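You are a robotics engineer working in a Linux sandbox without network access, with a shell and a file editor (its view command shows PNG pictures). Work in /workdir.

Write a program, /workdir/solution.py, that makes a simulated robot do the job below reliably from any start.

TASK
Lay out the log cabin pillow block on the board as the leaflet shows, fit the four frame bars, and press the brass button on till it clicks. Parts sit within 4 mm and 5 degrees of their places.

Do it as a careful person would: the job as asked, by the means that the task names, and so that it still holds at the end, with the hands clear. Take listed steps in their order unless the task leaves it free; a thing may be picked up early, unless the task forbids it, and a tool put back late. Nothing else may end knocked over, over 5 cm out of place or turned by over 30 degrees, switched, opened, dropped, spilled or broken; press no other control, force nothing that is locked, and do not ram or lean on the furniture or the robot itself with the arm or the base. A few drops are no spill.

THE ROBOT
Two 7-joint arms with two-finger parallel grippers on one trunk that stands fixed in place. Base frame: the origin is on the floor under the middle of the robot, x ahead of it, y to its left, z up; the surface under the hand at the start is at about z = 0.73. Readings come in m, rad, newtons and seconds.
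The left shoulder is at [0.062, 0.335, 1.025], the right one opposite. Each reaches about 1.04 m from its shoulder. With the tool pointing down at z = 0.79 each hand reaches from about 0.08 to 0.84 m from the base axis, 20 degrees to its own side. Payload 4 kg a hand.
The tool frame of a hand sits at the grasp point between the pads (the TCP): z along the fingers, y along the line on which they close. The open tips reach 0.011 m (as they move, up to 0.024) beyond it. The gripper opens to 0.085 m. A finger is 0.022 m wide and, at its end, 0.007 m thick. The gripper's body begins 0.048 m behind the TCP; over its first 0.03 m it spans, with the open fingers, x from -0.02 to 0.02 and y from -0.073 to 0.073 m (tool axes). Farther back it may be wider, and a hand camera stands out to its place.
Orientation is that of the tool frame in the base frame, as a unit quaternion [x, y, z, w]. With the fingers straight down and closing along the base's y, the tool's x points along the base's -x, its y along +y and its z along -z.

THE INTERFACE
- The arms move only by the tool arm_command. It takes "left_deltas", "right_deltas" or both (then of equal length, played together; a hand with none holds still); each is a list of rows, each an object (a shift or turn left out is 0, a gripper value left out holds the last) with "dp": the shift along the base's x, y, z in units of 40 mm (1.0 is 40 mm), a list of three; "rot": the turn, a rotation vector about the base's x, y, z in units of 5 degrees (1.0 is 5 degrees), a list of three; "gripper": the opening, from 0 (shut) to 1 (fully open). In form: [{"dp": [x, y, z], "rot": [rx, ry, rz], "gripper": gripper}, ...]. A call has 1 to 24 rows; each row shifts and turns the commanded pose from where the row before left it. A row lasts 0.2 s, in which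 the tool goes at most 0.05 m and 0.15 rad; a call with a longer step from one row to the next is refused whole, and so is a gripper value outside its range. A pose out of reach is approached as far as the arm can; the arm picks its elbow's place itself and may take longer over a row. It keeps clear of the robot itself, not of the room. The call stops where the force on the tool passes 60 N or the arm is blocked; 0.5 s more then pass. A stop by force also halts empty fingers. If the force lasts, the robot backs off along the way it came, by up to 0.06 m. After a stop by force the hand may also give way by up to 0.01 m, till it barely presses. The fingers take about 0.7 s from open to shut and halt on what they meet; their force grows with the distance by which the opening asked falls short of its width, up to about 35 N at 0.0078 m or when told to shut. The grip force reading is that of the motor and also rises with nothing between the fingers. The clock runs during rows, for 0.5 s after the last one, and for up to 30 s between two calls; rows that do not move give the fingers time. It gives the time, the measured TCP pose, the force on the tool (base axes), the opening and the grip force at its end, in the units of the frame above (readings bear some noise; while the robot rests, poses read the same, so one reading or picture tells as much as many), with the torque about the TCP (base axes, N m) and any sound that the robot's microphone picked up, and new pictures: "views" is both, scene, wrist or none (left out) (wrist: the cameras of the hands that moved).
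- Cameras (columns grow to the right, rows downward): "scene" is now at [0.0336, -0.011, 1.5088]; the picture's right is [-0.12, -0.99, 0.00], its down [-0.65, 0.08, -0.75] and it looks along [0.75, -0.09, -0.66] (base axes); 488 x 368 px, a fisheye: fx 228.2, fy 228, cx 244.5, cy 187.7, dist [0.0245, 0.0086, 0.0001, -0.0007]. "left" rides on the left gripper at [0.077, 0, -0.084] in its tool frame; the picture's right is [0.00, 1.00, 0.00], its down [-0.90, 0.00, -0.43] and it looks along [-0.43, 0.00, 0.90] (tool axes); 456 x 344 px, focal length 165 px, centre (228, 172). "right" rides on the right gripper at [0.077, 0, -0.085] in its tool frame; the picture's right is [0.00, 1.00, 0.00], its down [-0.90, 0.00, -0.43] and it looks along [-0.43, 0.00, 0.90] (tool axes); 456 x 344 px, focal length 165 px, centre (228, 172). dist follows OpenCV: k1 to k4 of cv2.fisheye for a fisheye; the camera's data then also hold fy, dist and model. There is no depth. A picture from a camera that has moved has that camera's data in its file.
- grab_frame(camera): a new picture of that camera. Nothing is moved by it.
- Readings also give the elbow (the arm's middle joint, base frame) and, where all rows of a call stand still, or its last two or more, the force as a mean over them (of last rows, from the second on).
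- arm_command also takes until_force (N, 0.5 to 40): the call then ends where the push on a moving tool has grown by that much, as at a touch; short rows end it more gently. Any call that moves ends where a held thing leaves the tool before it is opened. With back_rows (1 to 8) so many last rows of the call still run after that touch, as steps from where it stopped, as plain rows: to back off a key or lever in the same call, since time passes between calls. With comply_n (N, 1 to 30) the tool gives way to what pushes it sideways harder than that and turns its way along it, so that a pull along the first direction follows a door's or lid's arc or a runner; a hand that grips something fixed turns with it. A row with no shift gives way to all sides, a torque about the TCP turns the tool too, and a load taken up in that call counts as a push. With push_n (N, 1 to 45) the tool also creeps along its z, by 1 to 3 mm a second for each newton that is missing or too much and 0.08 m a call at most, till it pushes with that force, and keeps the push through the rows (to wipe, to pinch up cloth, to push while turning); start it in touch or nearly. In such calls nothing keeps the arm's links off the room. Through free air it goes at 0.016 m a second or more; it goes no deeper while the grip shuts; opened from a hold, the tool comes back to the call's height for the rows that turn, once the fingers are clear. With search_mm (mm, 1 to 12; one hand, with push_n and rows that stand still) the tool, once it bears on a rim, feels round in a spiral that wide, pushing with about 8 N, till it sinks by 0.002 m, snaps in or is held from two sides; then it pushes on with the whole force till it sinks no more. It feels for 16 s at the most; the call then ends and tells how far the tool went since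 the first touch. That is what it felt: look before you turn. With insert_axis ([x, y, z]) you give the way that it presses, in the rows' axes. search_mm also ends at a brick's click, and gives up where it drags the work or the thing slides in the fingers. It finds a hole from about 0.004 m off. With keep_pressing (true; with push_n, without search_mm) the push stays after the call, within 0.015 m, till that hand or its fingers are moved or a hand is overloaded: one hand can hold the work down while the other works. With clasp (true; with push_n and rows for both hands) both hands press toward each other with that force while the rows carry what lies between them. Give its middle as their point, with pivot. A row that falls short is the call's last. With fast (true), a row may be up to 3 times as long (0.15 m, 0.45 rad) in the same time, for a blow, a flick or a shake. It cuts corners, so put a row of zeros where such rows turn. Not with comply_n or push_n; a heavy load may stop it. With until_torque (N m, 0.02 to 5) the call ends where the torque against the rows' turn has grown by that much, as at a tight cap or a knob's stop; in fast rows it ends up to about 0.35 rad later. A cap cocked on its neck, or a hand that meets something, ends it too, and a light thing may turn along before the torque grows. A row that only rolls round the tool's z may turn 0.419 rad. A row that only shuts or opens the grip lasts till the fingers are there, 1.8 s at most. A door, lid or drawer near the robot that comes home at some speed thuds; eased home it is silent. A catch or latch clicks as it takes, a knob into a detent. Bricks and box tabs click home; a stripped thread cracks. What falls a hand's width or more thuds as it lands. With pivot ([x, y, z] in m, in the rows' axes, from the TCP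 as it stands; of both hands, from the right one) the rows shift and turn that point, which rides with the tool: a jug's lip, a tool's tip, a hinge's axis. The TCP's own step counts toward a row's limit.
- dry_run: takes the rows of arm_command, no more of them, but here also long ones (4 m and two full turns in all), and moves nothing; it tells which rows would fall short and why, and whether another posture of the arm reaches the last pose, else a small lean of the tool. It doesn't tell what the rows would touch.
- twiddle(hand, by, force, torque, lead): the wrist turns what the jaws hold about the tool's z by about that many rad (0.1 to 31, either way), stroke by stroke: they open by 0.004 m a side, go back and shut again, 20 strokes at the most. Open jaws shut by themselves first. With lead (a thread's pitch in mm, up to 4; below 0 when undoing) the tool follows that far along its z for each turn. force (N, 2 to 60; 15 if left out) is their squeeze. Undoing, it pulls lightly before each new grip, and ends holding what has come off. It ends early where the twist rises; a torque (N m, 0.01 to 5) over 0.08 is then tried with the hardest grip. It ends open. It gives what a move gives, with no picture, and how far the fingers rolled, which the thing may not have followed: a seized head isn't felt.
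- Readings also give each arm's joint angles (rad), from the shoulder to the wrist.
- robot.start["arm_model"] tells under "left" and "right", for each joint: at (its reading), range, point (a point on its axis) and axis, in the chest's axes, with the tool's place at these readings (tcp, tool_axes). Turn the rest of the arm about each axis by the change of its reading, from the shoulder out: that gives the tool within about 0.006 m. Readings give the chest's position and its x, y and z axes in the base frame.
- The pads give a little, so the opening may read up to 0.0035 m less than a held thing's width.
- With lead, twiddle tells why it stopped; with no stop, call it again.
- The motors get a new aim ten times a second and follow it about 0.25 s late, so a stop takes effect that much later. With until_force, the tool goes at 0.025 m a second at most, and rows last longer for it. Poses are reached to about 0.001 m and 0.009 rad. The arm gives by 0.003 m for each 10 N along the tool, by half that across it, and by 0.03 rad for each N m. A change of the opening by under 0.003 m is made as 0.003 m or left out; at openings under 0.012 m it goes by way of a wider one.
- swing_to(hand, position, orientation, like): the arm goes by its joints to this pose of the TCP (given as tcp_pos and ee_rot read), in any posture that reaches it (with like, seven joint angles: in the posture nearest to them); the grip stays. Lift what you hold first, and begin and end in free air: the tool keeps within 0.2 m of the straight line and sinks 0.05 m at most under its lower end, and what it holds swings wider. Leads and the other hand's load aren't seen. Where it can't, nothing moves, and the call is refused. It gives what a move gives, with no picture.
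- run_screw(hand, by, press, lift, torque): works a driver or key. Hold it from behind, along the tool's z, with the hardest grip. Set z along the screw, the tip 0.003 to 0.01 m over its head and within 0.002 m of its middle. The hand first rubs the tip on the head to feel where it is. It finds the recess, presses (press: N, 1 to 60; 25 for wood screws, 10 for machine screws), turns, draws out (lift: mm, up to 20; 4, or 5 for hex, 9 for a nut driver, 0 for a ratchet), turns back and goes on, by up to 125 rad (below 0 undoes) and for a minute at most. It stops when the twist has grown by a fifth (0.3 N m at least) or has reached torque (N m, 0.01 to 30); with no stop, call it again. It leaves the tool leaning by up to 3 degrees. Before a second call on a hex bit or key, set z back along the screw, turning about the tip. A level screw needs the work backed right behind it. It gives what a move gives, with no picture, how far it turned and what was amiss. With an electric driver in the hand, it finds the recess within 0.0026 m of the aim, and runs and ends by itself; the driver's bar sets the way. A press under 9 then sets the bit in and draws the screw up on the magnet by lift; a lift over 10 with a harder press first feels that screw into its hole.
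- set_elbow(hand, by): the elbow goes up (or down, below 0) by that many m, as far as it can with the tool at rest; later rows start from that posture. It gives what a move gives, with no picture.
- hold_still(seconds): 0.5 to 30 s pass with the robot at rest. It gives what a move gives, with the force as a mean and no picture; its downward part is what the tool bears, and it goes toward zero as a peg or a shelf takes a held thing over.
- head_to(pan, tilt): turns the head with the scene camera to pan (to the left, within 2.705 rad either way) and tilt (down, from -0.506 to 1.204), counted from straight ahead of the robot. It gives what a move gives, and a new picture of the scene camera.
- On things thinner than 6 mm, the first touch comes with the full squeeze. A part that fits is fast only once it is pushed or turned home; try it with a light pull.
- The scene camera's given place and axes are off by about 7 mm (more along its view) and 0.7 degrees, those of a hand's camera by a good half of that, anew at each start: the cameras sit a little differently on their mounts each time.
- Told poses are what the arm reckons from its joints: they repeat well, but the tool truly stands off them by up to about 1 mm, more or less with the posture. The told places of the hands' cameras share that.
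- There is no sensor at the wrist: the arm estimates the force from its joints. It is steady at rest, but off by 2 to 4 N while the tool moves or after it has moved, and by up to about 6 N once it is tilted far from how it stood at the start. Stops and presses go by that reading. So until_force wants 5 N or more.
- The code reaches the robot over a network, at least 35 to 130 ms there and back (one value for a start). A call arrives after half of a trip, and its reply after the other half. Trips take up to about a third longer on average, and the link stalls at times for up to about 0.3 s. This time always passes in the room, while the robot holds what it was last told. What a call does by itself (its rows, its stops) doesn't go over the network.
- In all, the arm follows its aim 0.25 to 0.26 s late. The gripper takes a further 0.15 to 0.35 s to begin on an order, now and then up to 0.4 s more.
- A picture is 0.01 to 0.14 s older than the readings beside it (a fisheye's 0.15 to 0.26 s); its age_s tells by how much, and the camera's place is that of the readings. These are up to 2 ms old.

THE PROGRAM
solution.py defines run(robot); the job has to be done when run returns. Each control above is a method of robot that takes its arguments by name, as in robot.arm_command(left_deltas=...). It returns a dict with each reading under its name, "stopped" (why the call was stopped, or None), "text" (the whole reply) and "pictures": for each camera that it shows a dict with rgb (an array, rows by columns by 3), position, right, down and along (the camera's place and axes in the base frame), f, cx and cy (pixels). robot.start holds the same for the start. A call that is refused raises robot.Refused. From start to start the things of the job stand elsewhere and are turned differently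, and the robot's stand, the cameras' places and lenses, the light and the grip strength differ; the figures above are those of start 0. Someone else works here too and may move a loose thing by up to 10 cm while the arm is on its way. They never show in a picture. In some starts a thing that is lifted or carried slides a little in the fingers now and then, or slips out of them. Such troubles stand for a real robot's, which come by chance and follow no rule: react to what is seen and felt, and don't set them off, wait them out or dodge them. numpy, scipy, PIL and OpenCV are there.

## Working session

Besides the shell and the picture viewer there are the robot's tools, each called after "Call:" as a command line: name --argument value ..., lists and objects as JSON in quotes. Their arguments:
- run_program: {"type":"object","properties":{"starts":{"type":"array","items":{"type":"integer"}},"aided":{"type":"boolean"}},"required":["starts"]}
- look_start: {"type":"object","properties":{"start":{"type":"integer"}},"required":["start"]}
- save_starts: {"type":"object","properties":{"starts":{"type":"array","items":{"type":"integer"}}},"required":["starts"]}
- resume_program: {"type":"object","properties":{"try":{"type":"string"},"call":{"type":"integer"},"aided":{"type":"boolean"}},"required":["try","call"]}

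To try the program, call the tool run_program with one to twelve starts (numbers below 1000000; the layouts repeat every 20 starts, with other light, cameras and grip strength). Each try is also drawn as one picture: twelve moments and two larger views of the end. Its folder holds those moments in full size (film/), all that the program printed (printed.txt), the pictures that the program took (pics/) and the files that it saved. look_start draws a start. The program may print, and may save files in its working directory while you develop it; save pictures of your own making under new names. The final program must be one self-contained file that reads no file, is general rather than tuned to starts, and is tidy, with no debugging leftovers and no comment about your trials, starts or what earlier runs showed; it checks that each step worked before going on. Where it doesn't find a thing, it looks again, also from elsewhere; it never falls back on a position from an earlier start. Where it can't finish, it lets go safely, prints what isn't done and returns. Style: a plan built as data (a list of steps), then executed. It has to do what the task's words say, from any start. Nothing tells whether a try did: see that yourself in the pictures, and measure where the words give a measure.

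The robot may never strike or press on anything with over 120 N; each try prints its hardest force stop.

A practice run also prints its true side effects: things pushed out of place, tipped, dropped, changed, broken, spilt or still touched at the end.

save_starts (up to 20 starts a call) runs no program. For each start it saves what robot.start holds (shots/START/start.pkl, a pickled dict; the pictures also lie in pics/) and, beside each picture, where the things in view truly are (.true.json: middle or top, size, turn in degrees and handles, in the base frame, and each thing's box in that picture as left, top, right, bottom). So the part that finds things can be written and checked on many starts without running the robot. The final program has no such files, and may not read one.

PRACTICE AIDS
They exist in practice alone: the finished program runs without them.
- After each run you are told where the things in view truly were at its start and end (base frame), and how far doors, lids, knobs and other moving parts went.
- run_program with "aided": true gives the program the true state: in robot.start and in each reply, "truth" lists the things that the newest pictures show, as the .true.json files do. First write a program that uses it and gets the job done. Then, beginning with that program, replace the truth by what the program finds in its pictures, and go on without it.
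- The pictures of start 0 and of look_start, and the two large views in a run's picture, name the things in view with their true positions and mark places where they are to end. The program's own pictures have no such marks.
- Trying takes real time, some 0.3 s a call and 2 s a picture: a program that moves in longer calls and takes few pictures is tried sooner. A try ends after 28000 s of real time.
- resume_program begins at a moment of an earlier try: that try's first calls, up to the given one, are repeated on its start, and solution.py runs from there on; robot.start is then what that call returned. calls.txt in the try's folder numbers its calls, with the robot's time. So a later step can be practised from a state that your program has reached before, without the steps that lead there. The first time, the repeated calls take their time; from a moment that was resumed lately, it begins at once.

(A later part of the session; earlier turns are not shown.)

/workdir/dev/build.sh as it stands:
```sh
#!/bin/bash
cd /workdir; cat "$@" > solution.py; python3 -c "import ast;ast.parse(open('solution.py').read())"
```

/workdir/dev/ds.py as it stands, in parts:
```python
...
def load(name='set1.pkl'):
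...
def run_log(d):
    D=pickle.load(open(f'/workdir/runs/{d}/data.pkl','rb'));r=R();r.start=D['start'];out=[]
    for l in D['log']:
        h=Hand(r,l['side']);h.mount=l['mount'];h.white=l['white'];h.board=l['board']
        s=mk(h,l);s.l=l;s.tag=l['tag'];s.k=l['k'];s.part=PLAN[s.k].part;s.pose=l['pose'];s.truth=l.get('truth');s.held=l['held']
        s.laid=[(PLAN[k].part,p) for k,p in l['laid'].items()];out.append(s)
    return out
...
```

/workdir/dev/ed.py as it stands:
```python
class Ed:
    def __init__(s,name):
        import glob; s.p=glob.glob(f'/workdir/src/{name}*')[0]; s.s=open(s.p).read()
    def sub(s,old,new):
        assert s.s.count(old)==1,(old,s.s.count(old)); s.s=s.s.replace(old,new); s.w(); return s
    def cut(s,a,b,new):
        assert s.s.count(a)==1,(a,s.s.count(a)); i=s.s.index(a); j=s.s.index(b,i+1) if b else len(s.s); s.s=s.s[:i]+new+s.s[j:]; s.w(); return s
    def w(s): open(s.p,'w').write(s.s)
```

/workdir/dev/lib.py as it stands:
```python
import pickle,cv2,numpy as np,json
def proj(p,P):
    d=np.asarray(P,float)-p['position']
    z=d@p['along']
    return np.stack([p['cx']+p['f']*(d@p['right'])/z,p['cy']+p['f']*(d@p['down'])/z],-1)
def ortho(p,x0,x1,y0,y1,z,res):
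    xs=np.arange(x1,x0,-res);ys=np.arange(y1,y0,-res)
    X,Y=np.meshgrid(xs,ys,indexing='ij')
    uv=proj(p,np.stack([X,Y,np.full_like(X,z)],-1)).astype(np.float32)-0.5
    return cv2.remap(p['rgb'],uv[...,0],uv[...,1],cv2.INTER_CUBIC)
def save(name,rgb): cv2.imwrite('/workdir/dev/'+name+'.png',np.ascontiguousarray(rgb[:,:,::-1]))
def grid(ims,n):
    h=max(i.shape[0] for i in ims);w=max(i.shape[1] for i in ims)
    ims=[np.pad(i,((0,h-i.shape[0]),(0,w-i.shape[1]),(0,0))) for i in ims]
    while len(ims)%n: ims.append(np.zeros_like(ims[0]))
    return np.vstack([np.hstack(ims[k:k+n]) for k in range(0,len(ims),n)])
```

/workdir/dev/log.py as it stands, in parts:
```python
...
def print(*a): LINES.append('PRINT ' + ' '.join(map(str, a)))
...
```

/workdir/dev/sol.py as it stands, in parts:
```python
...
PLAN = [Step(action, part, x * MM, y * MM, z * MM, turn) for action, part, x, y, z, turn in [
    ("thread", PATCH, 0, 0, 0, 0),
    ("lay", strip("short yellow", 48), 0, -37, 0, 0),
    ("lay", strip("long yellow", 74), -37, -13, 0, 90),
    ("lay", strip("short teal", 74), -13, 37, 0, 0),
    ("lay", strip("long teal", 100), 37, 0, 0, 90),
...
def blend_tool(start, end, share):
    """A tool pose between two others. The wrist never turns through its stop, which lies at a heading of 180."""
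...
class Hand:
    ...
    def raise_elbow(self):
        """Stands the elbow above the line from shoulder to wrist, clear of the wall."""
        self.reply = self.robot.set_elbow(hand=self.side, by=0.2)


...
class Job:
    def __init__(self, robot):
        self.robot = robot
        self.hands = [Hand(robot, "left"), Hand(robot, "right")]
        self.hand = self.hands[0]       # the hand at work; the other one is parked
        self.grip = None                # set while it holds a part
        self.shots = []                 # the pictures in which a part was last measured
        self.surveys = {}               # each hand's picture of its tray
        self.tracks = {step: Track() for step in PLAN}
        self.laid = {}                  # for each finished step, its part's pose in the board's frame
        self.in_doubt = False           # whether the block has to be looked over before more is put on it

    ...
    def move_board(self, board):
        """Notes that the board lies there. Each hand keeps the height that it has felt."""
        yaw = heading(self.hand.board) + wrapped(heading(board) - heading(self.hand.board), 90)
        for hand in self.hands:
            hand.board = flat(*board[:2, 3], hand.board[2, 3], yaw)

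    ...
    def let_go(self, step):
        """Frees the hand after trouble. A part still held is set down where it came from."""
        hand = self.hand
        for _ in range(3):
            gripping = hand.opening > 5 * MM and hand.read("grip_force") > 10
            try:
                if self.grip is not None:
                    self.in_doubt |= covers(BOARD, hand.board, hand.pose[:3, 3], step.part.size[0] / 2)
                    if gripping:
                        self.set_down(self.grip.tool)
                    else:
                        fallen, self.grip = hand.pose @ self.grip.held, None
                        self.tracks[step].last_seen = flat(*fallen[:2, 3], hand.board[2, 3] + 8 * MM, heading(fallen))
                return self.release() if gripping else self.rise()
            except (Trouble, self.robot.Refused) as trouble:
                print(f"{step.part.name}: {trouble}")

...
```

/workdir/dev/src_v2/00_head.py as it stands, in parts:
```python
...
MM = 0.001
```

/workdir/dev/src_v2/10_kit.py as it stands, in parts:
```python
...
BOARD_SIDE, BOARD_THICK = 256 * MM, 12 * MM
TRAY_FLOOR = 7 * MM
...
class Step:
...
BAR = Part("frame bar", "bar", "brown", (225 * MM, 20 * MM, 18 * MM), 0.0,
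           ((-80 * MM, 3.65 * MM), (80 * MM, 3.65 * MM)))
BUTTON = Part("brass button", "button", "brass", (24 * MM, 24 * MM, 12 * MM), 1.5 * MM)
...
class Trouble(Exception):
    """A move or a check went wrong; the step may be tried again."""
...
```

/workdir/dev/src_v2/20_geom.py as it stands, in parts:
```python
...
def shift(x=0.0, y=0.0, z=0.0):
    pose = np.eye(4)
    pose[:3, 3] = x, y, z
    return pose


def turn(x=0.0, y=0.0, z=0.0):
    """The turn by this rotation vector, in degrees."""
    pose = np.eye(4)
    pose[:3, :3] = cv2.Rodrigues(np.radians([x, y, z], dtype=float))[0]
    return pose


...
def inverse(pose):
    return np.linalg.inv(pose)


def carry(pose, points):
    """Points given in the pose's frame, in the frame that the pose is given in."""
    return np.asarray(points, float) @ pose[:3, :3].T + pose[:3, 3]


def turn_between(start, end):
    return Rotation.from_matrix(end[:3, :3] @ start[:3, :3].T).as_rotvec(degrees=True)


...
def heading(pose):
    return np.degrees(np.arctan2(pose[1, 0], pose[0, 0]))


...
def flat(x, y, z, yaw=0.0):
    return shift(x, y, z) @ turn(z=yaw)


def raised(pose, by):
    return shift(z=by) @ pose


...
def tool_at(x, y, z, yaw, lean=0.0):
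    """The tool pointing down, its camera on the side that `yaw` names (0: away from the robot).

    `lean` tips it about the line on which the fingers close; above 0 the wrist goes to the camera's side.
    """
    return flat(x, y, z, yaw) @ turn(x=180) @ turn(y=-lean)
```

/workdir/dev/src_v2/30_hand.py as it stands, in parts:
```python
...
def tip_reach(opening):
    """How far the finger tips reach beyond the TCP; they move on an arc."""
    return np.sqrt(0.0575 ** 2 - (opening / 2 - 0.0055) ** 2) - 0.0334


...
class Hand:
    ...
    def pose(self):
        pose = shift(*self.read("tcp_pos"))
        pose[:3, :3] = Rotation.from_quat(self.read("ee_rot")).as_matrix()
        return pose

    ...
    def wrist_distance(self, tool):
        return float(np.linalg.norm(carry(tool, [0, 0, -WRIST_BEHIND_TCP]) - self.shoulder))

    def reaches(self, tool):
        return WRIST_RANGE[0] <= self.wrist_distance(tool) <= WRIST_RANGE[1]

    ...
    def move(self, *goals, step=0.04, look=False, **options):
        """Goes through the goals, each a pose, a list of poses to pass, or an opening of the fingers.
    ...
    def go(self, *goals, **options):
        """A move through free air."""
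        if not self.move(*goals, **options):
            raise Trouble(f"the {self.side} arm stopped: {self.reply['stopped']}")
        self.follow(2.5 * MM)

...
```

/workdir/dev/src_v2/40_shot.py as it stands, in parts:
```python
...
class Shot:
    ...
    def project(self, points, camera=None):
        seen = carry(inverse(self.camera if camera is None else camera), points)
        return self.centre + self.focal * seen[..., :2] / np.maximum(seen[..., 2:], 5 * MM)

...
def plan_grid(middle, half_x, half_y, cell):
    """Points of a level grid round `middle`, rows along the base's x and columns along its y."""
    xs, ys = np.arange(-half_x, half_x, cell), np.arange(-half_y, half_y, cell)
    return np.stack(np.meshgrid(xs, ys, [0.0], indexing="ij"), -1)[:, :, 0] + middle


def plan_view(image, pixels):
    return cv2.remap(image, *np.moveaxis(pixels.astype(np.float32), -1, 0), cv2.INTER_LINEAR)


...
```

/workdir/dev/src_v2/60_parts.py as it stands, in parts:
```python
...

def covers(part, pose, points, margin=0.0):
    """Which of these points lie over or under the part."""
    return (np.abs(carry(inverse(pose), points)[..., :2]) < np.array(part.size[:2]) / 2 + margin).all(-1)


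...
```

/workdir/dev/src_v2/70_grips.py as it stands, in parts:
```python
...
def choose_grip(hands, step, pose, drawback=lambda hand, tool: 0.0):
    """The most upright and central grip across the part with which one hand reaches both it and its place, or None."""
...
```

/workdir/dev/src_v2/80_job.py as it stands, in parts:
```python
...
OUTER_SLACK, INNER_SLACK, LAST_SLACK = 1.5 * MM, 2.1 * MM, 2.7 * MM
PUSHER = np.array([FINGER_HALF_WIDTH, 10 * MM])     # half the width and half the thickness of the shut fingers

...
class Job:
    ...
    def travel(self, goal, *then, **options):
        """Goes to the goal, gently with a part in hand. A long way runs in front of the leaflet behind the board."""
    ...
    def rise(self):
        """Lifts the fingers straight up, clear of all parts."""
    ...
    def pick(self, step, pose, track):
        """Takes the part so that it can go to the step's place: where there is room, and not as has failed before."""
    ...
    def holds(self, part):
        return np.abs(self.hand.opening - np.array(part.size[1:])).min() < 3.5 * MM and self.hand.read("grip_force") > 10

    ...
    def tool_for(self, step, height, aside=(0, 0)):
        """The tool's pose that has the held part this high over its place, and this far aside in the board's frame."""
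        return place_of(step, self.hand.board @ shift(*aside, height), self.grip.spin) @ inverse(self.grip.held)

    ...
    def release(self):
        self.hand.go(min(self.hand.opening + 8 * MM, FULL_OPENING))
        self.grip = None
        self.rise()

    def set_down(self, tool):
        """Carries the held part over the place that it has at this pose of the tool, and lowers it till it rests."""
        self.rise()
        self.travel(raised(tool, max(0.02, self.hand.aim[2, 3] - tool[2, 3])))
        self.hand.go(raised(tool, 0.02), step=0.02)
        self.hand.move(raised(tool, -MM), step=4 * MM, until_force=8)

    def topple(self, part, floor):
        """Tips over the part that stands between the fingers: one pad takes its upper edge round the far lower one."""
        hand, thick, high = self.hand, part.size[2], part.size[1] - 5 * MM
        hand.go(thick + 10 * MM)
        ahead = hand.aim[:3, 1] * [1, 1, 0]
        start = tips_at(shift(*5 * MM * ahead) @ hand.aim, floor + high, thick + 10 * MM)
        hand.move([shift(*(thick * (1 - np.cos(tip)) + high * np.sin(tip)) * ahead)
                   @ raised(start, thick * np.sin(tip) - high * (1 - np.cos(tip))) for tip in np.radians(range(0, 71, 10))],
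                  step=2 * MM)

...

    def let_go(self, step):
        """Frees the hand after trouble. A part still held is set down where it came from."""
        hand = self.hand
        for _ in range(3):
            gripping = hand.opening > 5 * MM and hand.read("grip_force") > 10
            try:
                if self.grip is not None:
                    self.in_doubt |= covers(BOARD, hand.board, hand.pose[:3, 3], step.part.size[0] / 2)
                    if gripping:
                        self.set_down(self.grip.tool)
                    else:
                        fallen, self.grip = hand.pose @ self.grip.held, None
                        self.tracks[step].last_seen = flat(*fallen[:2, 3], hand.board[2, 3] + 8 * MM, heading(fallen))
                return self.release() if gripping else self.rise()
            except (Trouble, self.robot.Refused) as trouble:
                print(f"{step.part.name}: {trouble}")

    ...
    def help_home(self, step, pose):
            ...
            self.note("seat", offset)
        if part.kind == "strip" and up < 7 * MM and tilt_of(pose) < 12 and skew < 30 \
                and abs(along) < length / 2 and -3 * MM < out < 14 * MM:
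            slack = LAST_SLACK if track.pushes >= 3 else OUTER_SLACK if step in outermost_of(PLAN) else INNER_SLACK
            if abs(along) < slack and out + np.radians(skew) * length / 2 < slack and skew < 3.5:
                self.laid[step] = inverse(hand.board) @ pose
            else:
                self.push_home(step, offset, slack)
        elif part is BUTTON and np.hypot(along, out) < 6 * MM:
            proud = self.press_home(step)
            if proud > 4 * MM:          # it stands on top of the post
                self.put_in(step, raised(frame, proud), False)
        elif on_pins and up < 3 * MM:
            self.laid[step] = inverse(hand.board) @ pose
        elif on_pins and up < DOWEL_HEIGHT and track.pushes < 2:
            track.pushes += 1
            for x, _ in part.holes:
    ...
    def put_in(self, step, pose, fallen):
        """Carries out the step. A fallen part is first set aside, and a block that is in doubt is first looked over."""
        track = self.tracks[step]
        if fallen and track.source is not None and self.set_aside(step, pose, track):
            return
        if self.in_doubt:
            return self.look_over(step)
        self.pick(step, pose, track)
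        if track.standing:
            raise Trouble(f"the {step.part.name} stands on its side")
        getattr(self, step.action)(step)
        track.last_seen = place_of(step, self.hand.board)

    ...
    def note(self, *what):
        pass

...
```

```bash
cd /workdir/dev && python3 - <<'E'
from ed import Ed
Ed('60').sub('''def covers(part''','''def shows_hole(shot, pose):
    """Whether the button lies upside down: the middle of its upper face is then much darker than the rest."""
    face = plan_grid([0, 0, BUTTON.size[2] / 2], 10 * MM, 10 * MM, 0.5 * MM)
    radius, red = np.linalg.norm(face[..., :2], axis=-1), plan_view(shot.rgb[..., 0], shot.project(carry(pose, face)))
    return np.percentile(red[radius < 4 * MM], 25) < 0.65 * np.median(red[(radius > 6 * MM) & (radius < 9 * MM)])


def covers(part''')
e=Ed('80')
e.cut('    def topple(self','    def let_go(self','''    def roll_over(self, step):
        """Stands the held part on its side at the step's place, rolls it past its balance and lets it fall flat."""
        hand, part = self.hand, step.part
        _, high, thick = part.size
        angle = np.degrees(np.arctan2(thick - 2 * part.rounding, high - 2 * part.rounding)) + 13

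        def roll(tool, side):
            edge = tool @ self.grip.held
            edge = flat(*edge[:2, 3], hand.board[2, 3] + step.z, heading(edge)) @ shift(y=side * thick / 2)
            return [edge @ shift(z=2.5 * MM) @ turn(x=-side * part) @ inverse(edge) @ tool for part in np.linspace(0, angle, 6)]

        ways = [(self.tool_for(replace(step, turn=step.turn + spin), 0.0) @ shift(y=side * 10 * MM), side)
                for spin in ((0, 15, -15, 30, -30) if part is BAR else [0]) for side in (1, -1)]
        ways = [way for way in ways if all(map(hand.reaches, roll(*way)))]
        if not ways:
            raise Trouble(f"the arm can't roll the {part.name} over")
        tool, side = min(ways, key=lambda way: hand.wrist_distance(roll(*way)[-1]) > 0.55)
        self.set_down(tool)
        upright = hand.aim
        self.note("stood", inverse(tool) @ hand.pose)
        self.note("DRY " + str(self.robot.dry_run(**{hand.side + "_deltas": [{"rot": (turn_between(upright, roll(upright, side)[-1]) / 5).tolist()}, {"dp": [20, 0, 0]}]}))[:900], None)
        hand.move(roll(upright, side), step=5 * MM)
        self.note("rolled", inverse(roll(upright, side)[-1]) @ hand.pose)
        self.grip = None
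        hand.go(thick + 6 * MM, hand.aim @ shift(z=-25 * MM), step=5 * MM)
        hand.go([raised(hand.aim, 0.04), raised(upright, 0.06)])

    def turn_over(self, pose):
        """Turns the button over in two strokes of the wrist. In between it stands on its rim, with a pad on either side."""
        hand, width = self.hand, BUTTON.size[1]

        def tool(yaw, lean, height, aside=0.0, depth=0.0):
            middle = tool_at(*pose[:2, 3], pose[2, 3] - BUTTON.size[2] / 2 + height * MM, yaw, lean)
            return middle @ shift(-aside * MM, 0, depth * MM - tip_reach(width))

        yaws = [yaw * hand.outward for yaw in (90, 60, 30, -90, -60, 0)]
        yaw = max(yaws, key=lambda yaw: sum(hand.reaches(tool(yaw, lean, 10)) for lean in STROKE))
        self.travel(tool(yaw, STROKE[0], 50), width + 6 * MM)
        for before, after, *in_pads in BUTTON_STROKES:
            hand.go([tool(yaw, STROKE[0], before + 3, *in_pads), tool(yaw, STROKE[0], before, *in_pads)], 0.0, step=8 * MM)
            self.note("shut", inverse(tool(yaw, STROKE[0], before, *in_pads)) @ hand.pose)
            if not self.holds(BUTTON):
                raise Trouble(f"the fingers missed the {BUTTON.name}")
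            hand.go([tool(yaw, lean, 18, *in_pads) for lean in STROKE] + [tool(yaw, STROKE[-1], after, *in_pads)],
                    {}, width + 6 * MM, step=8 * MM)
            self.note("turned", inverse(tool(yaw, STROKE[-1], after, *in_pads)) @ hand.pose)
            hand.go([tool(yaw, lean, 18) for lean in STROKE[::-1]])
        self.rise()

    def spare_place(self, step):
        """Where a fallen part can be laid: a piece of cloth where it came from, any other amid the emptied tray."""
        hand, board = self.hand, self.hand.board
        sources = [track.source[:2, 3] for other, track in self.tracks.items() if other.action == "lay"
                   and track.source is not None and hand.outward * (track.source - board)[1, 3] > 0]
        if step.part.kind in ("patch", "strip") or not sources:
            return self.tracks[step].source
        floor = board[2, 3] - BOARD_THICK + TRAY_FLOOR
        return flat(*np.mean(sources, axis=0), floor + step.part.size[2] / 2, heading(board) + 90)

    def set_aside(self, step, pose, upside_down):
        """Lays a part that has fallen right way up in a tray again. Returns whether that is within reach."""
        track, place = self.tracks[step], self.spare_place(step)
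        if place is None:
            return False
        on_board = inverse(self.hand.board) @ place
        back = Step("set_aside", step.part, *carry(on_board, [0, 0, -step.part.size[2] / 2]), heading(on_board))
        if choose_grip([self.hand], back, pose) is None:
            return False
        self.pick(back, pose, track)
        track.last_seen = place
        if track.standing:
            self.roll_over(back)
        else:
            self.set_down(self.tool_for(back, 0.0))
            self.release()
            if upside_down:
                self.turn_over(place)
        track.standing = False
        return True

''')
e.sub("lambda way: hand","lambda way: hand").sub("turn(x=-side * part) @ inverse(edge) @ tool for part in np.linspace(0, angle, 6)]","turn(x=-side * tip) @ inverse(edge) @ tool\n                    for tip in np.linspace(0, angle, 6)]")
e.sub("                    {}, width + 6 * MM, step=8 * MM)","                    width + 6 * MM, step=8 * MM)")
e.sub('''        elif part is BUTTON and np.hypot(along, out) < 6 * MM:''','''        elif part is BUTTON and all(shows_hole(shot, pose) for shot in self.shots) and self.set_aside(step, pose, True):
            pass
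        elif part is BUTTON and np.hypot(along, out) < 6 * MM:''')
e.sub("if fallen and track.source is not None and self.set_aside(step, pose, track):","if fallen and self.set_aside(step, pose, False):")
e.sub('''PUSHER = ''','''STROKE = (30, 10, -10, -30, -50)                    # the tool's lean while it turns the button
# For each stroke, in mm: the height of the button's middle before and after, and how far from a pad's middle and end it is held.
BUTTON_STROKES = ((6, 14, 3, 1.5), (12, 11, -5, 3))
PUSHER = ''')
E
cd .. && grep -n "def run\|job.prepare" src/80_job.py; ls dev/*.py | tr '\n' ' '; sed -n '552,553p;434,436p' runs/028_start210/calls.txt | cut -c1-150
```

```text
726:def run(robot):
729:        job.prepare()
dev/b1.py dev/base0.py dev/c1.py dev/c2.py dev/c3.py dev/c4.py dev/c5.py dev/c6.py dev/c7.py dev/cal0.py dev/collect.py dev/drop.py dev/ds.py dev/e.py dev/e1.py dev/e2.py dev/ed.py dev/fits.py dev/j.py dev/k.py dev/kin0.py dev/lib.py dev/log.py dev/m2.py dev/meas.py dev/mont.py dev/n1.py dev/o1.py dev/o2.py dev/o3.py dev/pics.py dev/s1.py dev/score.py dev/short.py dev/slides.py dev/sol.py dev/sol_old.py dev/t1.py dev/t2.py dev/tr.py dev/v1.py dev/v2.py dev/v3.py dev/v4.py dev/v5.py dev/v6.py dev/v7.py dev/v8.py 434 1045.6 s arm_command
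435 1048.8 s arm_command
436 1052.0 s arm_command
552 1349.2 s arm_command
553 1350.0 s arm_command
```

```bash
cd /workdir/dev && cat > mkresume.py <<'E'
"""mkresume.py RUN CALL [extra code] -> dev/res.py : restores the job's state at that call"""
import sys,pickle,base64,zlib
from sol import *
run,call=sys.argv[1],int(sys.argv[2])
D=pickle.load(open(f'/workdir/runs/{run}/data.pkl','rb'))
st=dict(D['start']);st['pictures']={k:{**v,'rgb':None} for k,v in st['pictures'].items()}
L=[l for l in D['log'] if l['call']<=call]
last={s:[l for l in L if l['side']==s][-1] for s in ('left','right')}
src={}
for l in L:
    if l['tag']=='loose' and l['pose'] is not None and l['k'] not in src: src[l['k']]=l['pose'].tolist()
def pl(x):
    if isinstance(x,np.ndarray): return x.tolist()
    if isinstance(x,dict): return {k:pl(v) for k,v in x.items()}
    if isinstance(x,(list,tuple)): return [pl(v) for v in x]
    if isinstance(x,np.generic): return x.item()
    return x
st.pop('text',None);st.pop('truth',None)
seen=[l for l in L if l['tag']=='loose' and l['pose'] is not None][-1]
S=pl(dict(start=st,hands={s:{k:l[k] for k in ('mount','white','board')} for s,l in last.items()},laid=L[-1]['laid'],src=src,side=L[-1]['side'],seen=(seen['k'],seen['pose'])))
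open('res.py','w').write(f'''
STATE = {S!r}
_init = Job.__init__
def init(self, robot):
    now = robot.start; robot.start = STATE['start']
    _init(self, robot)
    for h in self.hands:
        h.reply = now; h.aim = h.pose
        for k, v in STATE['hands'][h.side].items(): setattr(h, k, np.array(v))
        if h.side == STATE['side']: self.hand = h
    self.move_board(self.hand.board)
    self.laid = {{PLAN[k]: np.array(p) for k, p in STATE['laid'].items()}}
    for k, p in STATE['src'].items(): self.tracks[PLAN[k]].source = np.array(p); self.tracks[PLAN[k]].rounds = 1
    self.tracks[PLAN[STATE['seen'][0]]].last_seen = np.array(STATE['seen'][1])
    {sys.argv[3] if len(sys.argv)>3 else ''}
Job.__init__ = init
Job.prepare = lambda self: None
ROUNDS = 7
''')
E
cat ../src/[0-8]*.py > sol.py; python3 mkresume.py 028_start210 548 && cd .. && dev/build.sh src/[0-9]*.py dev/log.py dev/res.py
```

```text
(no output)
```

Call:
resume_program --try "028_start210" --call 548 --aided true

```text
start 210: the program ran to its end; ended at 1346 s after 1 calls; force stops 0; side effects: none; picture: runs/029_start210/film.png
truly, at the start (base frame, m): patchwork board middle [0.615, 0.007, 0.748], turned -93.0 degrees; middle patch middle [0.495, -0.211, 0.745], turned -104.0 degrees; short calico strip middle [0.616, 0.197, 0.745], turned -90.0 degrees; long calico strip middle [0.46, 0.388, 0.745], turned -90.0 degrees; short calico strip middle [0.465, -0.307, 0.745], turned -90.0 degrees; long calico strip middle [0.62, -0.209, 0.745], turned -90.0 degrees; short calico strip middle [0.512, 0.224, 0.745], turned -90.0 degrees; long calico strip middle [0.512, 0.363, 0.745], turned -90.0 degrees; short calico strip middle [0.621, -0.348, 0.745], turned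 -90.0 degrees; long calico strip middle [0.517, -0.336, 0.745], turned -90.0 degrees; short calico strip middle [0.46, 0.25, 0.745], turned -90.0 degrees; long calico strip middle [0.616, 0.337, 0.745], turned -90.0 degrees; short calico strip middle [0.569, -0.316, 0.745], turned -90.0 degrees; long calico strip middle [0.564, 0.3, 0.745], turned -90.0 degrees; frame bar middle [0.668, 0.3, 0.746], turned -90.0 degrees; frame bar middle [0.672, -0.285, 0.746], turned -90.0 degrees
truly, at the end (base frame, m): patchwork board middle [0.615, 0.007, 0.748], turned -93.0 degrees; middle patch middle [0.614, 0.008, 0.75], turned -92.0 degrees; short calico strip middle [0.612, -0.03, 0.75], turned -2.0 degrees; long calico strip middle [0.577, -0.004, 0.75], turned -92.0 degrees; short calico strip middle [0.602, 0.045, 0.75], turned 178.0 degrees; long calico strip middle [0.651, 0.006, 0.75], turned -92.0 degrees; short calico strip middle [0.611, -0.055, 0.75], turned -2.0 degrees; long calico strip middle [0.551, -0.003, 0.75], turned -92.0 degrees; short calico strip middle [0.604, 0.071, 0.75], turned 178.0 degrees; long calico strip middle [0.677, 0.005, 0.75], turned -93.0 degrees; short calico strip middle [0.61, -0.082, 0.75], turned -3.0 degrees; long calico strip middle [0.525, -0.002, 0.75], turned -93.0 degrees; short calico strip middle [0.605, 0.097, 0.75], turned 178.0 degrees; long calico strip middle [0.703, 0.003, 0.75], turned -93.0 degrees; frame bar middle [0.728, 0.013, 0.751], turned -93.0 degrees; frame bar middle [0.62, -0.106, 0.751], turned 178.0 degrees
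pl::{anonymous}::CvtHelper<VScn, VDcn, VDepth, sizePolicy>::CvtHelper(cv::InputArray, cv::OutputArray, int) [with VScn = cv::impl::{anonymous}::Set<3, 4>; VDcn = cv::impl::{anonymous}::Set<3>; VDepth = cv::impl::{anonymous}::Set<0, 5>; cv::impl::{anonymous}::SizePolicy sizePolicy = cv::impl::<unnamed>::NONE; cv::InputArray = const cv::_InputArray&; cv::OutputArray = const cv::_OutputArray&]'
> Unsupported depth of input image:
>     'VDepth::contains(depth)'
> where
>     'depth' is 6 (CV_64F)


[] troubles 0 moved 0
```

```bash
cd /workdir/dev && sed -i "s/setattr(h, k, np.array(v))/setattr(h, k, np.array(v, np.float32 if k == 'white' else float))/" mkresume.py && python3 mkresume.py 028_start210 548 && cd .. && dev/build.sh src/[0-9]*.py dev/log.py dev/res.py
```

```text
(no output)
```

Call:
resume_program --try "028_start210" --call 548 --aided true

```text
start 210: the program ran to its end; ended at 1535 s after 83 calls; force stops 0; side effects: none; picture: runs/030_start210/film.png
truly, at the start (base frame, m): patchwork board middle [0.615, 0.007, 0.748], turned -93.0 degrees; middle patch middle [0.495, -0.211, 0.745], turned -104.0 degrees; short calico strip middle [0.616, 0.197, 0.745], turned -90.0 degrees; long calico strip middle [0.46, 0.388, 0.745], turned -90.0 degrees; short calico strip middle [0.465, -0.307, 0.745], turned -90.0 degrees; long calico strip middle [0.62, -0.209, 0.745], turned -90.0 degrees; short calico strip middle [0.512, 0.224, 0.745], turned -90.0 degrees; long calico strip middle [0.512, 0.363, 0.745], turned -90.0 degrees; short calico strip middle [0.621, -0.348, 0.745], turned -90.0 degrees; long calico strip middle [0.517, -0.336, 0.745], turned -90.0 degrees; short calico strip middle [0.46, 0.25, 0.745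], turned -90.0 degrees; long calico strip middle [0.616, 0.337, 0.745], turned -90.0 degrees; short calico strip middle [0.569, -0.316, 0.745], turned -90.0 degrees; long calico strip middle [0.564, 0.3, 0.745], turned -90.0 degrees; frame bar middle [0.668, 0.3, 0.746], turned -90.0 degrees; frame bar middle [0.672, -0.285, 0.746], turned -90.0 degrees
truly, at the end (base frame, m): 
['PRINT All done.'] troubles 1 moved 0
```

```bash
cd /workdir && d=$(ls -d runs/* | tail -1); grep -vE " (view|board|loose|crowd|sought) " $d/notes.txt | head -24 | cut -c1-1000 | sed -E 's/ [0-9S*]+\/[0-9]+\/-?[0-9]+//g'
```

```text
16 r t1349 c2 found  [710.7, -211.1, 752.3] yaw 63.5 pitch 1.9 #1
16 r t1354 c5 shut   [0.5, 0.2, -0.4] [-0.3, -0.1, -0.0] ('None', [0.9, -0.3, -0.1], 0.018)
PRINT frame bar: the frame bar stands on its side
16 r t1355 c6 TROUBLE the frame bar stands on its side None ('None', [0.4, -0.4, -2.3], 0.018)
16 r t1368 c14 found  [710.5, -211.0, 751.6] yaw 63.4 pitch 1.6 #3
16 r t1373 c17 shut   [-0.1, 0.2, -0.0] [-0.1, -0.4, 0.0] ('None', [-0.7, 0.1, -0.2], 0.018)
16 r t1381 c22 stood  [0.2, -0.2, -2.5] [-0.3, -0.2, 0.2] ('None', [-1.1, 0.8, 4.2], 0.018)
16 r t1381 c23 DRY {'stopped': None, 'text': 'right hand would fall short: row 2 (row 2: joint 4 at its end (1 is at the shoulder); short by 0.34 m and 0.0 rad; no clear posture reaches the last pose from here)', 'right hand would fall short': 'row 2 (row 2: joint 4 at its end (1 is at the shoulder); short by 0.34 m and 0.0 rad; no clear posture reaches the last pose from here)', 'truth': [{'name': 'patchwork board', 'centre': [0.615, 0.007, 0.748], 'size': [0.256, 0.256, 0.036], 'yaw': -93.0, 'tilt': 0, 'foot_top_z': [0.73, 0.765]}, {'name': 'middle patch', 'centre': [0.614, 0.008, 0.75], 'size': [0.048, 0.048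, 0.016], 'yaw': -92.0, 'tilt': 0, 'foot_top_z': [0.742, 0.758]}, {'name': 'short calico strip', 'centre': [0.612, -0.03, 0.75], 'size': [0.048, 0.026, 0.016], 'yaw': -2.0, 'tilt': 0, 'foot_top_z': [0.742, 0.758]}, {'name': 'long calico strip', 'centre': [0.577, -0.004, 0.75], 'size': [0.074, 0.026,  None ('None', [-1.1, 0.8, 4.2], 0.018)
16 r t1384 c24 rolled [-0.2, 0.2, -0.9] [0.1, -0.1, 0.0] ('None', [-1.1, -2.9, -1.9], 0.018)
16 r t1395 c28 found  [550.9, -301.3, 746.0] yaw 72.4 pitch -0.0 #5
12 r t1403 c30 found  [702.3, 2.8, 750.0] yaw -92.9 pitch 0.0 #7
12 r t1403 c30 seat   [0.6, -0.5, 0.0] [0.0, -0.0, -0.5] ((0.77), (972.0)) #7
11 r t1412 c32 found  [603.6, 96.7, 750.0] yaw -2.3 pitch 0.0 #9
11 r t1412 c32 seat   [-1.3, -0.1, -0.0] [0.0, -0.0, 0.1] ((0.77), (910.0)) #9
10 r t1422 c34 found  [524.4, -1.9, 750.0] yaw 87.4 pitch 0.0 #11
10 r t1422 c34 seat   [0.0, 0.7, 0.0] [-0.0, -0.0, -0.2] ((0.8), (1045.0)) #11
 9 r t1431 c36 found  [609.1, -81.6, 750.0] yaw 177.5 pitch -0.0 #13
 9 r t1431 c36 seat   [1.2, 0.1, 0.0] [-0.0, 0.0, -0.1] ((0.78), (1032.0)) #13
16 r t1444 c39 found  [550.9, -301.5, 746.0] yaw 72.4 pitch -0.0 #16
16 r t1449 c42 shut   [0.2, -0.2, 0.1] [0.2, -0.0, -0.0] ('None', [0.1, -0.2, -1.7], 0.02)
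16 r t1457 c45 held   [0.3, 0.2, 0.4] [-0.0, -0.3, 0.0] ((0.98), 0.83) #17
16 r t1464 c51 low    [0.8, -0.0, 8.1] [-0.2, -0.2, 0.2] ('None', [2.7, 0.7, -1.4], 0.02)
16 r t1472 c55 found  [608.7, 120.4, 751.0] yaw -2.4 pitch 0.0 #19
16 r t1472 c55 seat   [-0.2, -0.0, -0.0] [0.0, -0.0, -0.1] ((0.72), (869.0)) #19
```

```bash
cd /workdir/dev && python3 - <<'E'
from ed import Ed
e=Ed('30')
e.sub('''                rows.append({"dp": ((pose[:3, 3] - self.aim[:3, 3]) / 0.04).tolist(),
                             "rot": (turn_between(self.aim, pose) / 5).tolist()})
''','''                rows.append(row_between(self.aim, pose))
''')
e.sub('''def camera_pose(''','''def row_between(start, end):
    return {"dp": ((end - start)[:3, 3] / 0.04).tolist(), "rot": (turn_between(start, end) / 5).tolist()}


def camera_pose(''')
e.sub('''    def within_reach(''','''    def can_pass(self, tools):
        """Whether the arm can go from where it is through all these poses."""
        if not all(map(self.reaches, tools)):
            return False
        way = [blend_tool(self.aim, tools[0], share) for share in np.linspace(0, 1, 4)] + tools[1:]
        rows = [row_between(*leg) for leg in zip(way, way[1:])]
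        return "would fall short" not in self.robot.dry_run(**{f"{self.side}_deltas": rows})["text"]

    def within_reach(''')
e=Ed('80')
e.cut('''        ways = [way for way in ways if all''','''        self.set_down(tool)''','''        ways.sort(key=lambda way: hand.wrist_distance(roll(*way)[-1]) > 0.55)
        tool, side = next((way for way in ways if hand.can_pass(roll(*way))), (None, 0))
        if tool is None:
            raise Trouble(f"the arm can't roll the {part.name} over")
''')
e.cut('''        self.note("DRY ''','''        hand.move(roll(upright''','')
e.cut('''        yaws = [yaw * hand''','''        self.travel(tool(yaw, STROKE[0], 50)''','''        yaws = hand.outward * np.array([-90, -60, 90, 60, -30, 30, 0])
        yaw = next((yaw for yaw in yaws if hand.can_pass([tool(yaw, lean, 18) for lean in STROKE])), yaws[0])
        self.note(f"yaw {yaw}", None)
''')
e.sub('''        self.note("stood"''','''        self.note("DRY " + self.robot.dry_run(**{hand.side + "_deltas": [{"dp": [0, 0, 1]}]})["text"][:100], None)
        self.note("stood"''')
e.sub('''        self.note(f"yaw {yaw}", None)''','''        self.note(f"yaw {yaw} " + self.robot.dry_run(**{hand.side + "_deltas": [{"dp": [0, 0, 1]}]})["text"][:100], None)''')
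E
cat ../src/[0-8]*.py > sol.py; python3 mkresume.py 028_start213 435 && cd .. && dev/build.sh src/[0-9]*.py dev/log.py dev/res.py
cat > dev/last.sh <<'E'
#!/bin/bash
cd /workdir; d=$(ls -d runs/* | tail -1); grep -vE " (view|board|loose|crowd|sought) " $d/notes.txt | grep -vE "^( [0-9]|1[0-2]) .*(seat|found)" | head -${1:-24} | sed -E 's/ [0-9S*]+\/-?[0-9]+\/-?[0-9]+//g' | cut -c1-170
E
chmod +x dev/last.sh
```

```text
(no output)
```

Call:
resume_program --try "028_start213" --call 435 --aided true

```text
start 213: the program ran to its end; ended at 1216 s after 83 calls; force stops 0; side effects: none; picture: runs/031_start213/film.png
truly, at the start (base frame, m): patchwork board middle [0.347, 0.098, 0.748], turned -92.0 degrees; middle patch middle [0.269, -0.105, 0.745], turned -90.0 degrees; short calico strip middle [0.423, 0.293, 0.745], turned -87.0 degrees; long calico strip middle [0.259, 0.477, 0.745], turned -87.0 degrees; short calico strip middle [0.26, -0.22, 0.745], turned -90.0 degrees; long calico strip middle [0.416, -0.124, 0.745], turned -90.0 degrees; short calico strip middle [0.318, 0.316, 0.745], turned -87.0 degrees; long calico strip middle [0.312, 0.455, 0.745], turned -87.0 degrees; short calico strip middle [0.416, -0.263, 0.745], turned -90.0 degrees; long calico strip middle [0.312, -0.25, 0.745], turned -90.0 degrees; short calico strip middle [0.265, 0.339, 0.745], turned -87.0 degrees; long calico strip middle [0.417, 0.433, 0.745], turned -87.0 degrees; short calico strip middle [0.364, -0.23, 0.745], turned -90.0 degrees; long calico strip middle [0.367, 0.394, 0.745], turned -87.0 degrees; frame bar middle [0.471, 0.399, 0.746], turned -87.0 degrees; frame bar middle [0.468, -0.2, 0.746], turned -90.0 degrees
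truly, at the end (base frame, m): patchwork board middle [0.415, 0.082, 0.748], turned -92.0 degrees; middle patch middle [0.415, 0.082, 0.75], turned -92.0 degrees; short calico strip middle [0.413, 0.046, 0.75], turned -2.0 degrees; long calico strip middle [0.378, 0.071, 0.75], turned -92.0 degrees; short calico strip middle [0.403, 0.12, 0.75], turned 178.0 degrees; long calico strip middle [0.451, 0.081, 0.75], turned -92.0 degrees; short calico strip middle [0.412, 0.02, 0.75], turned -2.0 degrees; long calico strip middle [0.351, 0.072, 0.75], turned -92.0 degrees; short calico strip middle [0.404, 0.145, 0.75], turned 178.0 degrees; long calico strip middle [0.477, 0.08, 0.75], turned -92.0 degrees; short calico strip middle [0.411, -0.007, 0.75], turned 178.0 degrees; long calico strip middle [0.325, 0.072, 0.75], turned -92.0 degrees; short calico strip middle [0.405, 0.172, 0.75], turned 178.0 degrees; long calico strip middle [0.503, 0.079, 0.75], turned -92.0 degrees; frame bar middle [0.302, 0.077, 0.751], turned -92.0 degrees; frame bar middle [0.421, -0.031, 0.751], turned 178.0 degrees
['PRINT Not done: brass button'] troubles 6 moved 2
```

```bash
/workdir/dev/last.sh 30
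```

```text
17 r t1086 c2 found  [317.5, -100.4, 742.7] yaw 15.9 pitch -0.0 [((0.54), 736), ((0.99), 743), ((0.58), 759), ((1.0), 745)] #1
17 r t1093 c6 shut   [0.2, 0.7, -0.6] [0.2, 0.2, -0.3] ('None', [0.7, -0.1, -1.9], 0.0241)
17 r t1102 c15 yaw 90 every row is in reach None ('None', [0.1, 1.7, -2.1], 0.0329)
17 r t1109 c17 shut   [-0.1, 0.1, -0.8] [0.2, -0.1, -0.2] ('None', [2.1, -0.6, -1.0], 0.0234)
   c18 HEARD None STOP stopped in row 14 (right hand): the arm was blocked (upper arm on something outside); the commanded pose is now the measured one
PRINT brass button: the right arm stopped: stopped in row 14 (right hand): the arm was blocked (upper arm on something outside); the commanded pose is now the measured on
17 r t1113 c18 TROUBLE the right arm stopped: stopped in row 14 (right hand): the arm was blocked (upper arm on something outside); the commanded pose is now the measured
17 r t1119 c21 moved  [343.9, -193.7, 742.7] yaw 0.0 pitch 0.0 ((0.18), 0.0) #2
17 r t1123 c23 found  [347.5, -191.6, 745.7] yaw -1.0 pitch -1.1 [((0.72), 736), ((0.94), 743), ((0.49), 759), ((1.0), 746)] #4
17 r t1127 c26 shut   [-0.0, 0.1, 0.1] [0.2, 0.1, 0.2] ('None', [0.5, 1.2, -0.7], 0.0241)
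17 r t1136 c35 yaw 90 every row is in reach None ('None', [-1.2, -0.6, -1.5], 0.0329)
17 r t1142 c37 shut   [0.1, 0.5, 0.5] [0.0, 0.3, -0.3] ('None', [1.0, 2.0, 0.4], 0.0241)
   c38 HEARD None STOP stopped in row 13 (right hand): the arm was blocked (upper arm on something outside); the commanded pose is now the measured one
PRINT brass button: the right arm stopped: stopped in row 13 (right hand): the arm was blocked (upper arm on something outside); the commanded pose is now the measured on
17 r t1146 c38 TROUBLE the right arm stopped: stopped in row 13 (right hand): the arm was blocked (upper arm on something outside); the commanded pose is now the measured
17 r t1155 c42 found  [350.9, -195.7, 742.7] yaw -0.1 pitch -0.0 [((0.71), 736), ((1.0), 743), ((0.7), 759), ((1.0), 744)] #6
17 r t1159 c45 shut   [0.2, 0.3, 0.3] [0.2, -0.2, -0.2] ('None', [0.5, 0.3, -1.5], 0.0241)
17 r t1168 c54 yaw 90 every row is in reach None ('None', [0.6, -0.3, -1.7], 0.0329)
17 r t1174 c56 shut   [0.4, -0.1, -0.2] [0.2, 0.0, -0.0] ('None', [0.4, 1.0, -0.3], 0.0241)
   c57 HEARD None STOP stopped in row 13 (right hand): the arm was blocked (upper arm on something outside); the commanded pose is now the measured one
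PRINT brass button: the right arm stopped: stopped in row 13 (right hand): the arm was blocked (upper arm on something outside); the commanded pose is now the measured on
17 r t1178 c57 TROUBLE the right arm stopped: stopped in row 13 (right hand): the arm was blocked (upper arm on something outside); the commanded pose is now the measured
   c59 DRIFT right [-0.9, 5.7, 0.7] [-0.2, -0.1, 1.0]
   c60 HEARD None STOP stopped in row 2 (right hand): the arm was blocked (upper arm on something outside); the commanded pose is now the measured one
PRINT brass button: the right arm stopped: stopped in row 2 (right hand): the arm was blocked (upper arm on something outside); the commanded pose is now the measured one
17 r t1181 c60 TROUBLE the right arm stopped: stopped in row 2 (right hand): the arm was blocked (upper arm on something outside); the commanded pose is now the measured 
   c61 HEARD None STOP stopped in row 2 (right hand): the arm was blocked (upper arm on something outside); the commanded pose is now the measured one
PRINT brass button: the right arm stopped: stopped in row 2 (right hand): the arm was blocked (upper arm on something outside); the commanded pose is now the measured one
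17 r t1183 c61 TROUBLE the right arm stopped: stopped in row 2 (right hand): the arm was blocked (upper arm on something outside); the commanded pose is now the measured 
17 r t1186 c62 moved  [341.9, -193.7, 742.7] yaw 0.0 pitch 0.0 ((0.15), 0.0) #7
```

View /workdir/runs/031_start213/film.png

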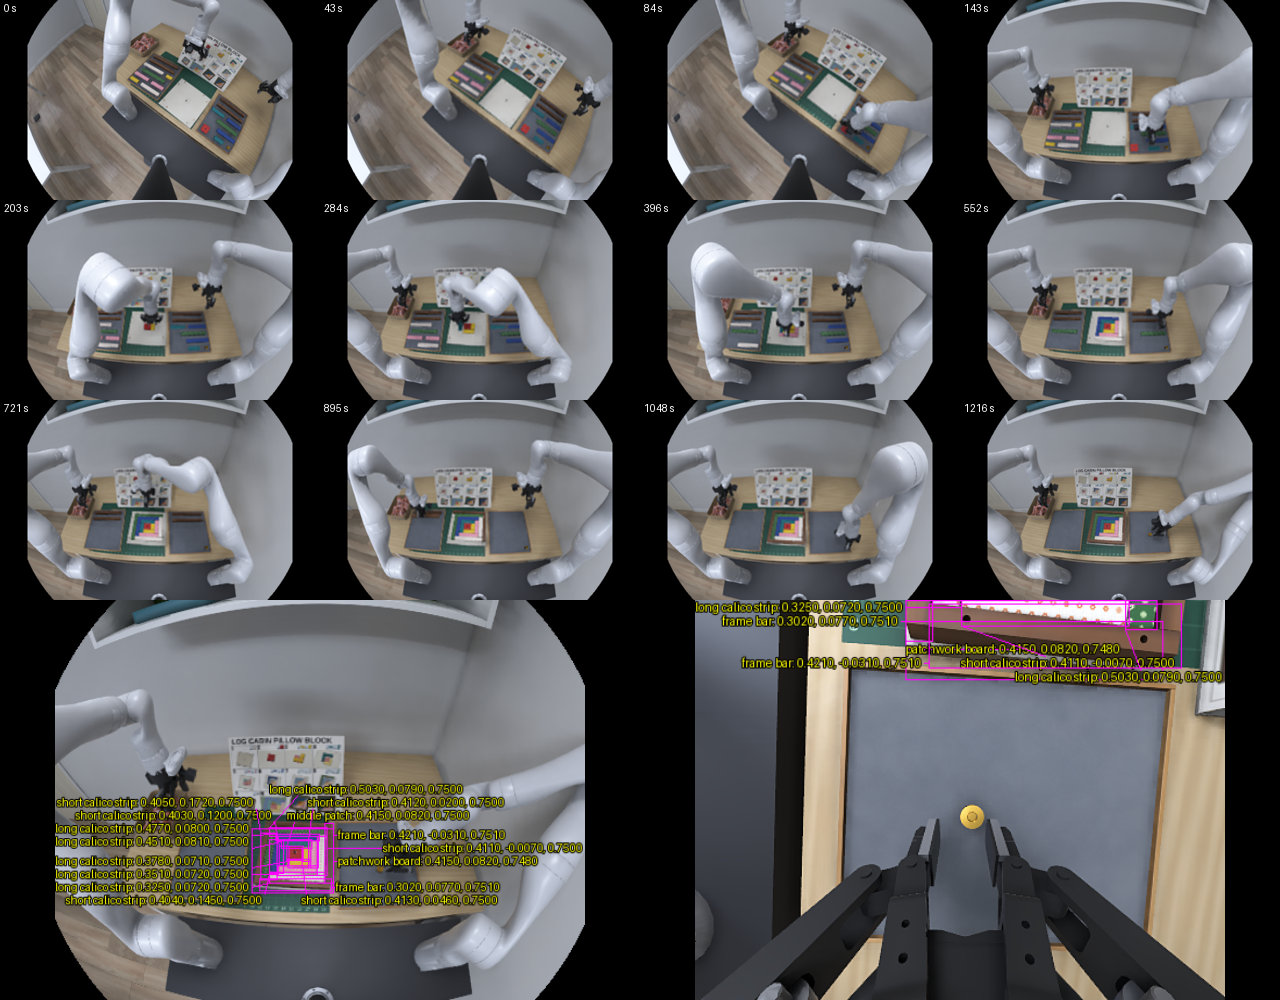

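```bash
cd /workdir && python3 - <<'E'
import pickle,numpy as np
D=pickle.load(open('runs/031_start213/data.pkl','rb'))
for j in D['joints']:
    if j[0] in (2,6,10,16,17,18,19,37,38): print(j[0],np.round(j[2],2),j[4],j[6])
E
```

```text
2 [ 0.96  0.51  0.32  2.17 -0.32  0.5   0.93] [0.3175, -0.0996, 0.805] [0.1831, -0.1629, 1.3911]
6 [ 0.73  0.61  0.01  2.19 -0.02  0.35  1.67] [0.3178, -0.0997, 0.765] [0.243, -0.174, 1.3699]
10 [ 0.42  0.51  0.06  2.28 -0.09  0.34  1.78] [0.3521, -0.2169, 0.7857] [0.2519, -0.2509, 1.391]
16 [1.15 0.73 0.57 2.01 0.06 0.82 0.88] [0.3517, -0.2056, 0.8073] [0.18, -0.0749, 1.337]
17 [1.12 0.83 0.52 2.03 0.04 0.71 0.87] [0.352, -0.2089, 0.7642] [0.2018, -0.053, 1.3081]
18 [-0.66  0.84 -0.68  2.34 -0.32  0.2   2.06] [0.3526, -0.2191, 0.7729] [0.299, -0.526, 1.3099]
19 [-0.66  0.84 -0.68  2.34 -0.32  0.2   2.06] [0.3527, -0.219, 0.7729] [0.299, -0.526, 1.3099]
37 [0.82 0.77 0.09 2.02 0.46 0.77 0.44] [0.3524, -0.2094, 0.7629] [0.265, -0.12, 1.3269]
38 [-0.65  0.83 -0.76  2.35  0.32  0.18  1.34] [0.3511, -0.2185, 0.773] [0.2999, -0.521, 1.313]
```

```bash
cd /workdir/dev && python3 - <<'E'
from ds import *
import glob,os
def hole(shot,pose):
    g=plan_grid([0,0,6*MM],10*MM,10*MM,0.5*MM); r=np.linalg.norm(g[...,:2],axis=-1)
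    v=plan_view(shot.rgb[...,0],shot.project(carry(pose,g)))
    m=np.median(v[(r>6*MM)&(r<9*MM)])
    return np.percentile(v[r<5*MM],10)/m
for d in sorted(glob.glob('/workdir/runs/02[3-8]*'))+['/workdir/runs/031_start213']:
    if not os.path.exists(d+'/data.pkl'): continue
    D=pickle.load(open(d+'/data.pkl','rb'))
    by=[t for t in D['start'].get('truth',[]) if 'board' in t['name']]
    by=by[0]['centre'] if by else [0,0.098]
    J=D['joints'];e=min(J,key=lambda j:j[6][1])
    S=run_log(os.path.basename(d))
    hs=[]
    for i,s in enumerate(S):
        if s.k==17 and s.tag=='loose' and s.pose is not None and s.part is BUTTON: hs+= [round(float(hole(q,s.pose)),2) for q in S[i-1:i+1]]
    print(os.path.basename(d)[4:],by[:2],'elbow',round(e[6][1],3),'rel',round(e[6][1]-by[1],3),'c',e[0],hs[:14])
E
```

```text
start10 [0.615, 0.007] elbow -0.401 rel -0.408 c 69 [0.97, 0.98, 0.98, 0.98]
start13 [0.347, 0.098] elbow -0.412 rel -0.51 c 1 [0.98, 0.98, 0.99, 0.99, 0.97, 0.93]
start8 [0.397, 0.001] elbow -0.479 rel -0.48 c 322 [0.99, 0.97, 0.99, 0.95]
start101 [0.522, 0.102] elbow -0.39 rel -0.492 c 1 [0.99, 0.98, 0.98, 0.98]
start111 [0.46, 0.05] elbow -0.359 rel -0.409 c 313 [1.0, 0.98, 0.98, 0.99]
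start112 [0.476, 0.06] elbow -0.409 rel -0.469 c 354 [0.98, 0.98, 0.98, 0.97]
start114 [0.441, 0.155] elbow -0.307 rel -0.462 c 1 [0.97, 0.97, 0.98, 0.99]
start115 [0.464, 0.04] elbow -0.448 rel -0.488 c 1 [0.97, 0.98, 0.98, 0.98]
start116 [0.477, -0.051] elbow -0.417 rel -0.366 c 315 [0.98, 0.99, 0.98, 0.99]
start117 [0.469, 0.051] elbow -0.367 rel -0.418 c 3 [0.97, 0.99, 0.98, 1.0]
start118 [0.541, -0.014] elbow -0.37 rel -0.356 c 135 [0.97, 0.99, 0.97, 0.99]
start119 [0.485, 0.057] elbow -0.428 rel -0.485 c 373 [1.0, 0.97, 1.0, 0.99]
start210 [0.615, 0.007] elbow -0.423 rel -0.43 c 1 []
start211 [0.46, 0.05] elbow -0.358 rel -0.408 c 1 [0.98, 0.99, 0.97, 0.99]
start212 [0.476, 0.06] elbow -0.365 rel -0.425 c 1 [0.98, 0.99, 0.98, 0.99]
start213 [0.347, 0.098] elbow -0.405 rel -0.503 c 1 []
start210 [0.615, 0.007] elbow -0.423 rel -0.43 c 1 []
start211 [0.46, 0.05] elbow -0.358 rel -0.408 c 1 [0.99, 0.99, 0.96, 0.98, 0.97, 0.94]
start213 [0.347, 0.098] elbow -0.407 rel -0.505 c 1 [0.96, 0.98, 0.97, 0.98, 0.24, 0.3, 0.46, 0.36, 0.44, 0.26, 0.41, 0.28, 0.52, 0.28]
start213 [0.415, 0.082] elbow -0.536 rel -0.618 c 59 [0.99, 0.28, 0.98, 0.36, 0.99, 0.39, 0.97, 0.44]
```

```bash
cd /workdir/dev && python3 - <<'E'
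from ed import Ed
Ed('60').cut('def shows_hole(','def covers(part','''def upside_down(shots, pose):
    """Whether the button shows its hole: then the middle of its upper face has spots much darker than the rest."""
    face = plan_grid([0, 0, BUTTON.size[2] / 2], 10 * MM, 10 * MM, 0.5 * MM)
    radius = np.linalg.norm(face[..., :2], axis=-1)
    views = [plan_view(shot.rgb[..., 0], shot.project(carry(pose, face))) for shot in shots]
    return np.mean([np.percentile(view[radius < 5 * MM], 10) / np.median(view[np.abs(radius - 7.5 * MM) < 1.5 * MM]).clip(1)
                    for view in views]) < 0.75


''')
e=Ed('80')
e.sub("all(shows_hole(shot, pose) for shot in self.shots)","upside_down(self.shots, pose)")
e.sub("def set_aside(self, step, pose, upside_down):","def set_aside(self, step, pose, turn_over=False):").sub("            if upside_down:\n","            if turn_over:\n")
e.sub("self.set_aside(step, pose, False)","self.set_aside(step, pose)").sub("self.set_aside(step, pose, True)","self.set_aside(step, pose, turn_over=True)")
e.cut('''        yaws = hand.outward''','''        self.travel(tool(yaw, STROKE[0], 50)''','''        yaws = hand.outward * np.arange(0, 121, 30)     # the long swing goes toward the robot or the board, never to the wall
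        yaw = next((yaw for yaw in yaws if hand.can_pass([tool(yaw, lean, 18) for lean in STROKE])), yaws[2])
        self.note(f"yaw {yaw}", None)
''')
e.cut('''        self.note("DRY ''','''        self.note("stood"''','')
e.sub('''        ways.sort(key=lambda way: hand.wrist_distance(roll(*way)[-1]) > 0.55)
''','''        ways.sort(key=lambda way: awkwardness(roll(*way)[-1]))
''')
e.sub('''        ways = [(self.tool_for(replace''','''        def awkwardness(tool):      # a wrist that leans outward or far ahead may meet a wall
            return (hand.wrist_distance(tool) > 0.55) + 2 * (hand.outward * tool[1, 2] < -0.1)

        ways = [(self.tool_for(replace''')
e.sub('''        hand = self.hand
        for _ in range(3):
            gripping =''','''        hand = self.hand
        for _ in range(3):
            blocked = "blocked" in str(hand.reply["stopped"])
            gripping =''')
e.sub('''            try:
                if self.grip is not None:
''','''            try:
                if blocked:
                    hand.raise_elbow()
                if self.grip is not None:
''')
E
cat ../src/[0-8]*.py > sol.py; python3 mkresume.py 028_start213 435 && cd .. && dev/build.sh src/[0-9]*.py dev/log.py dev/res.py
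```

```text
(no output)
```

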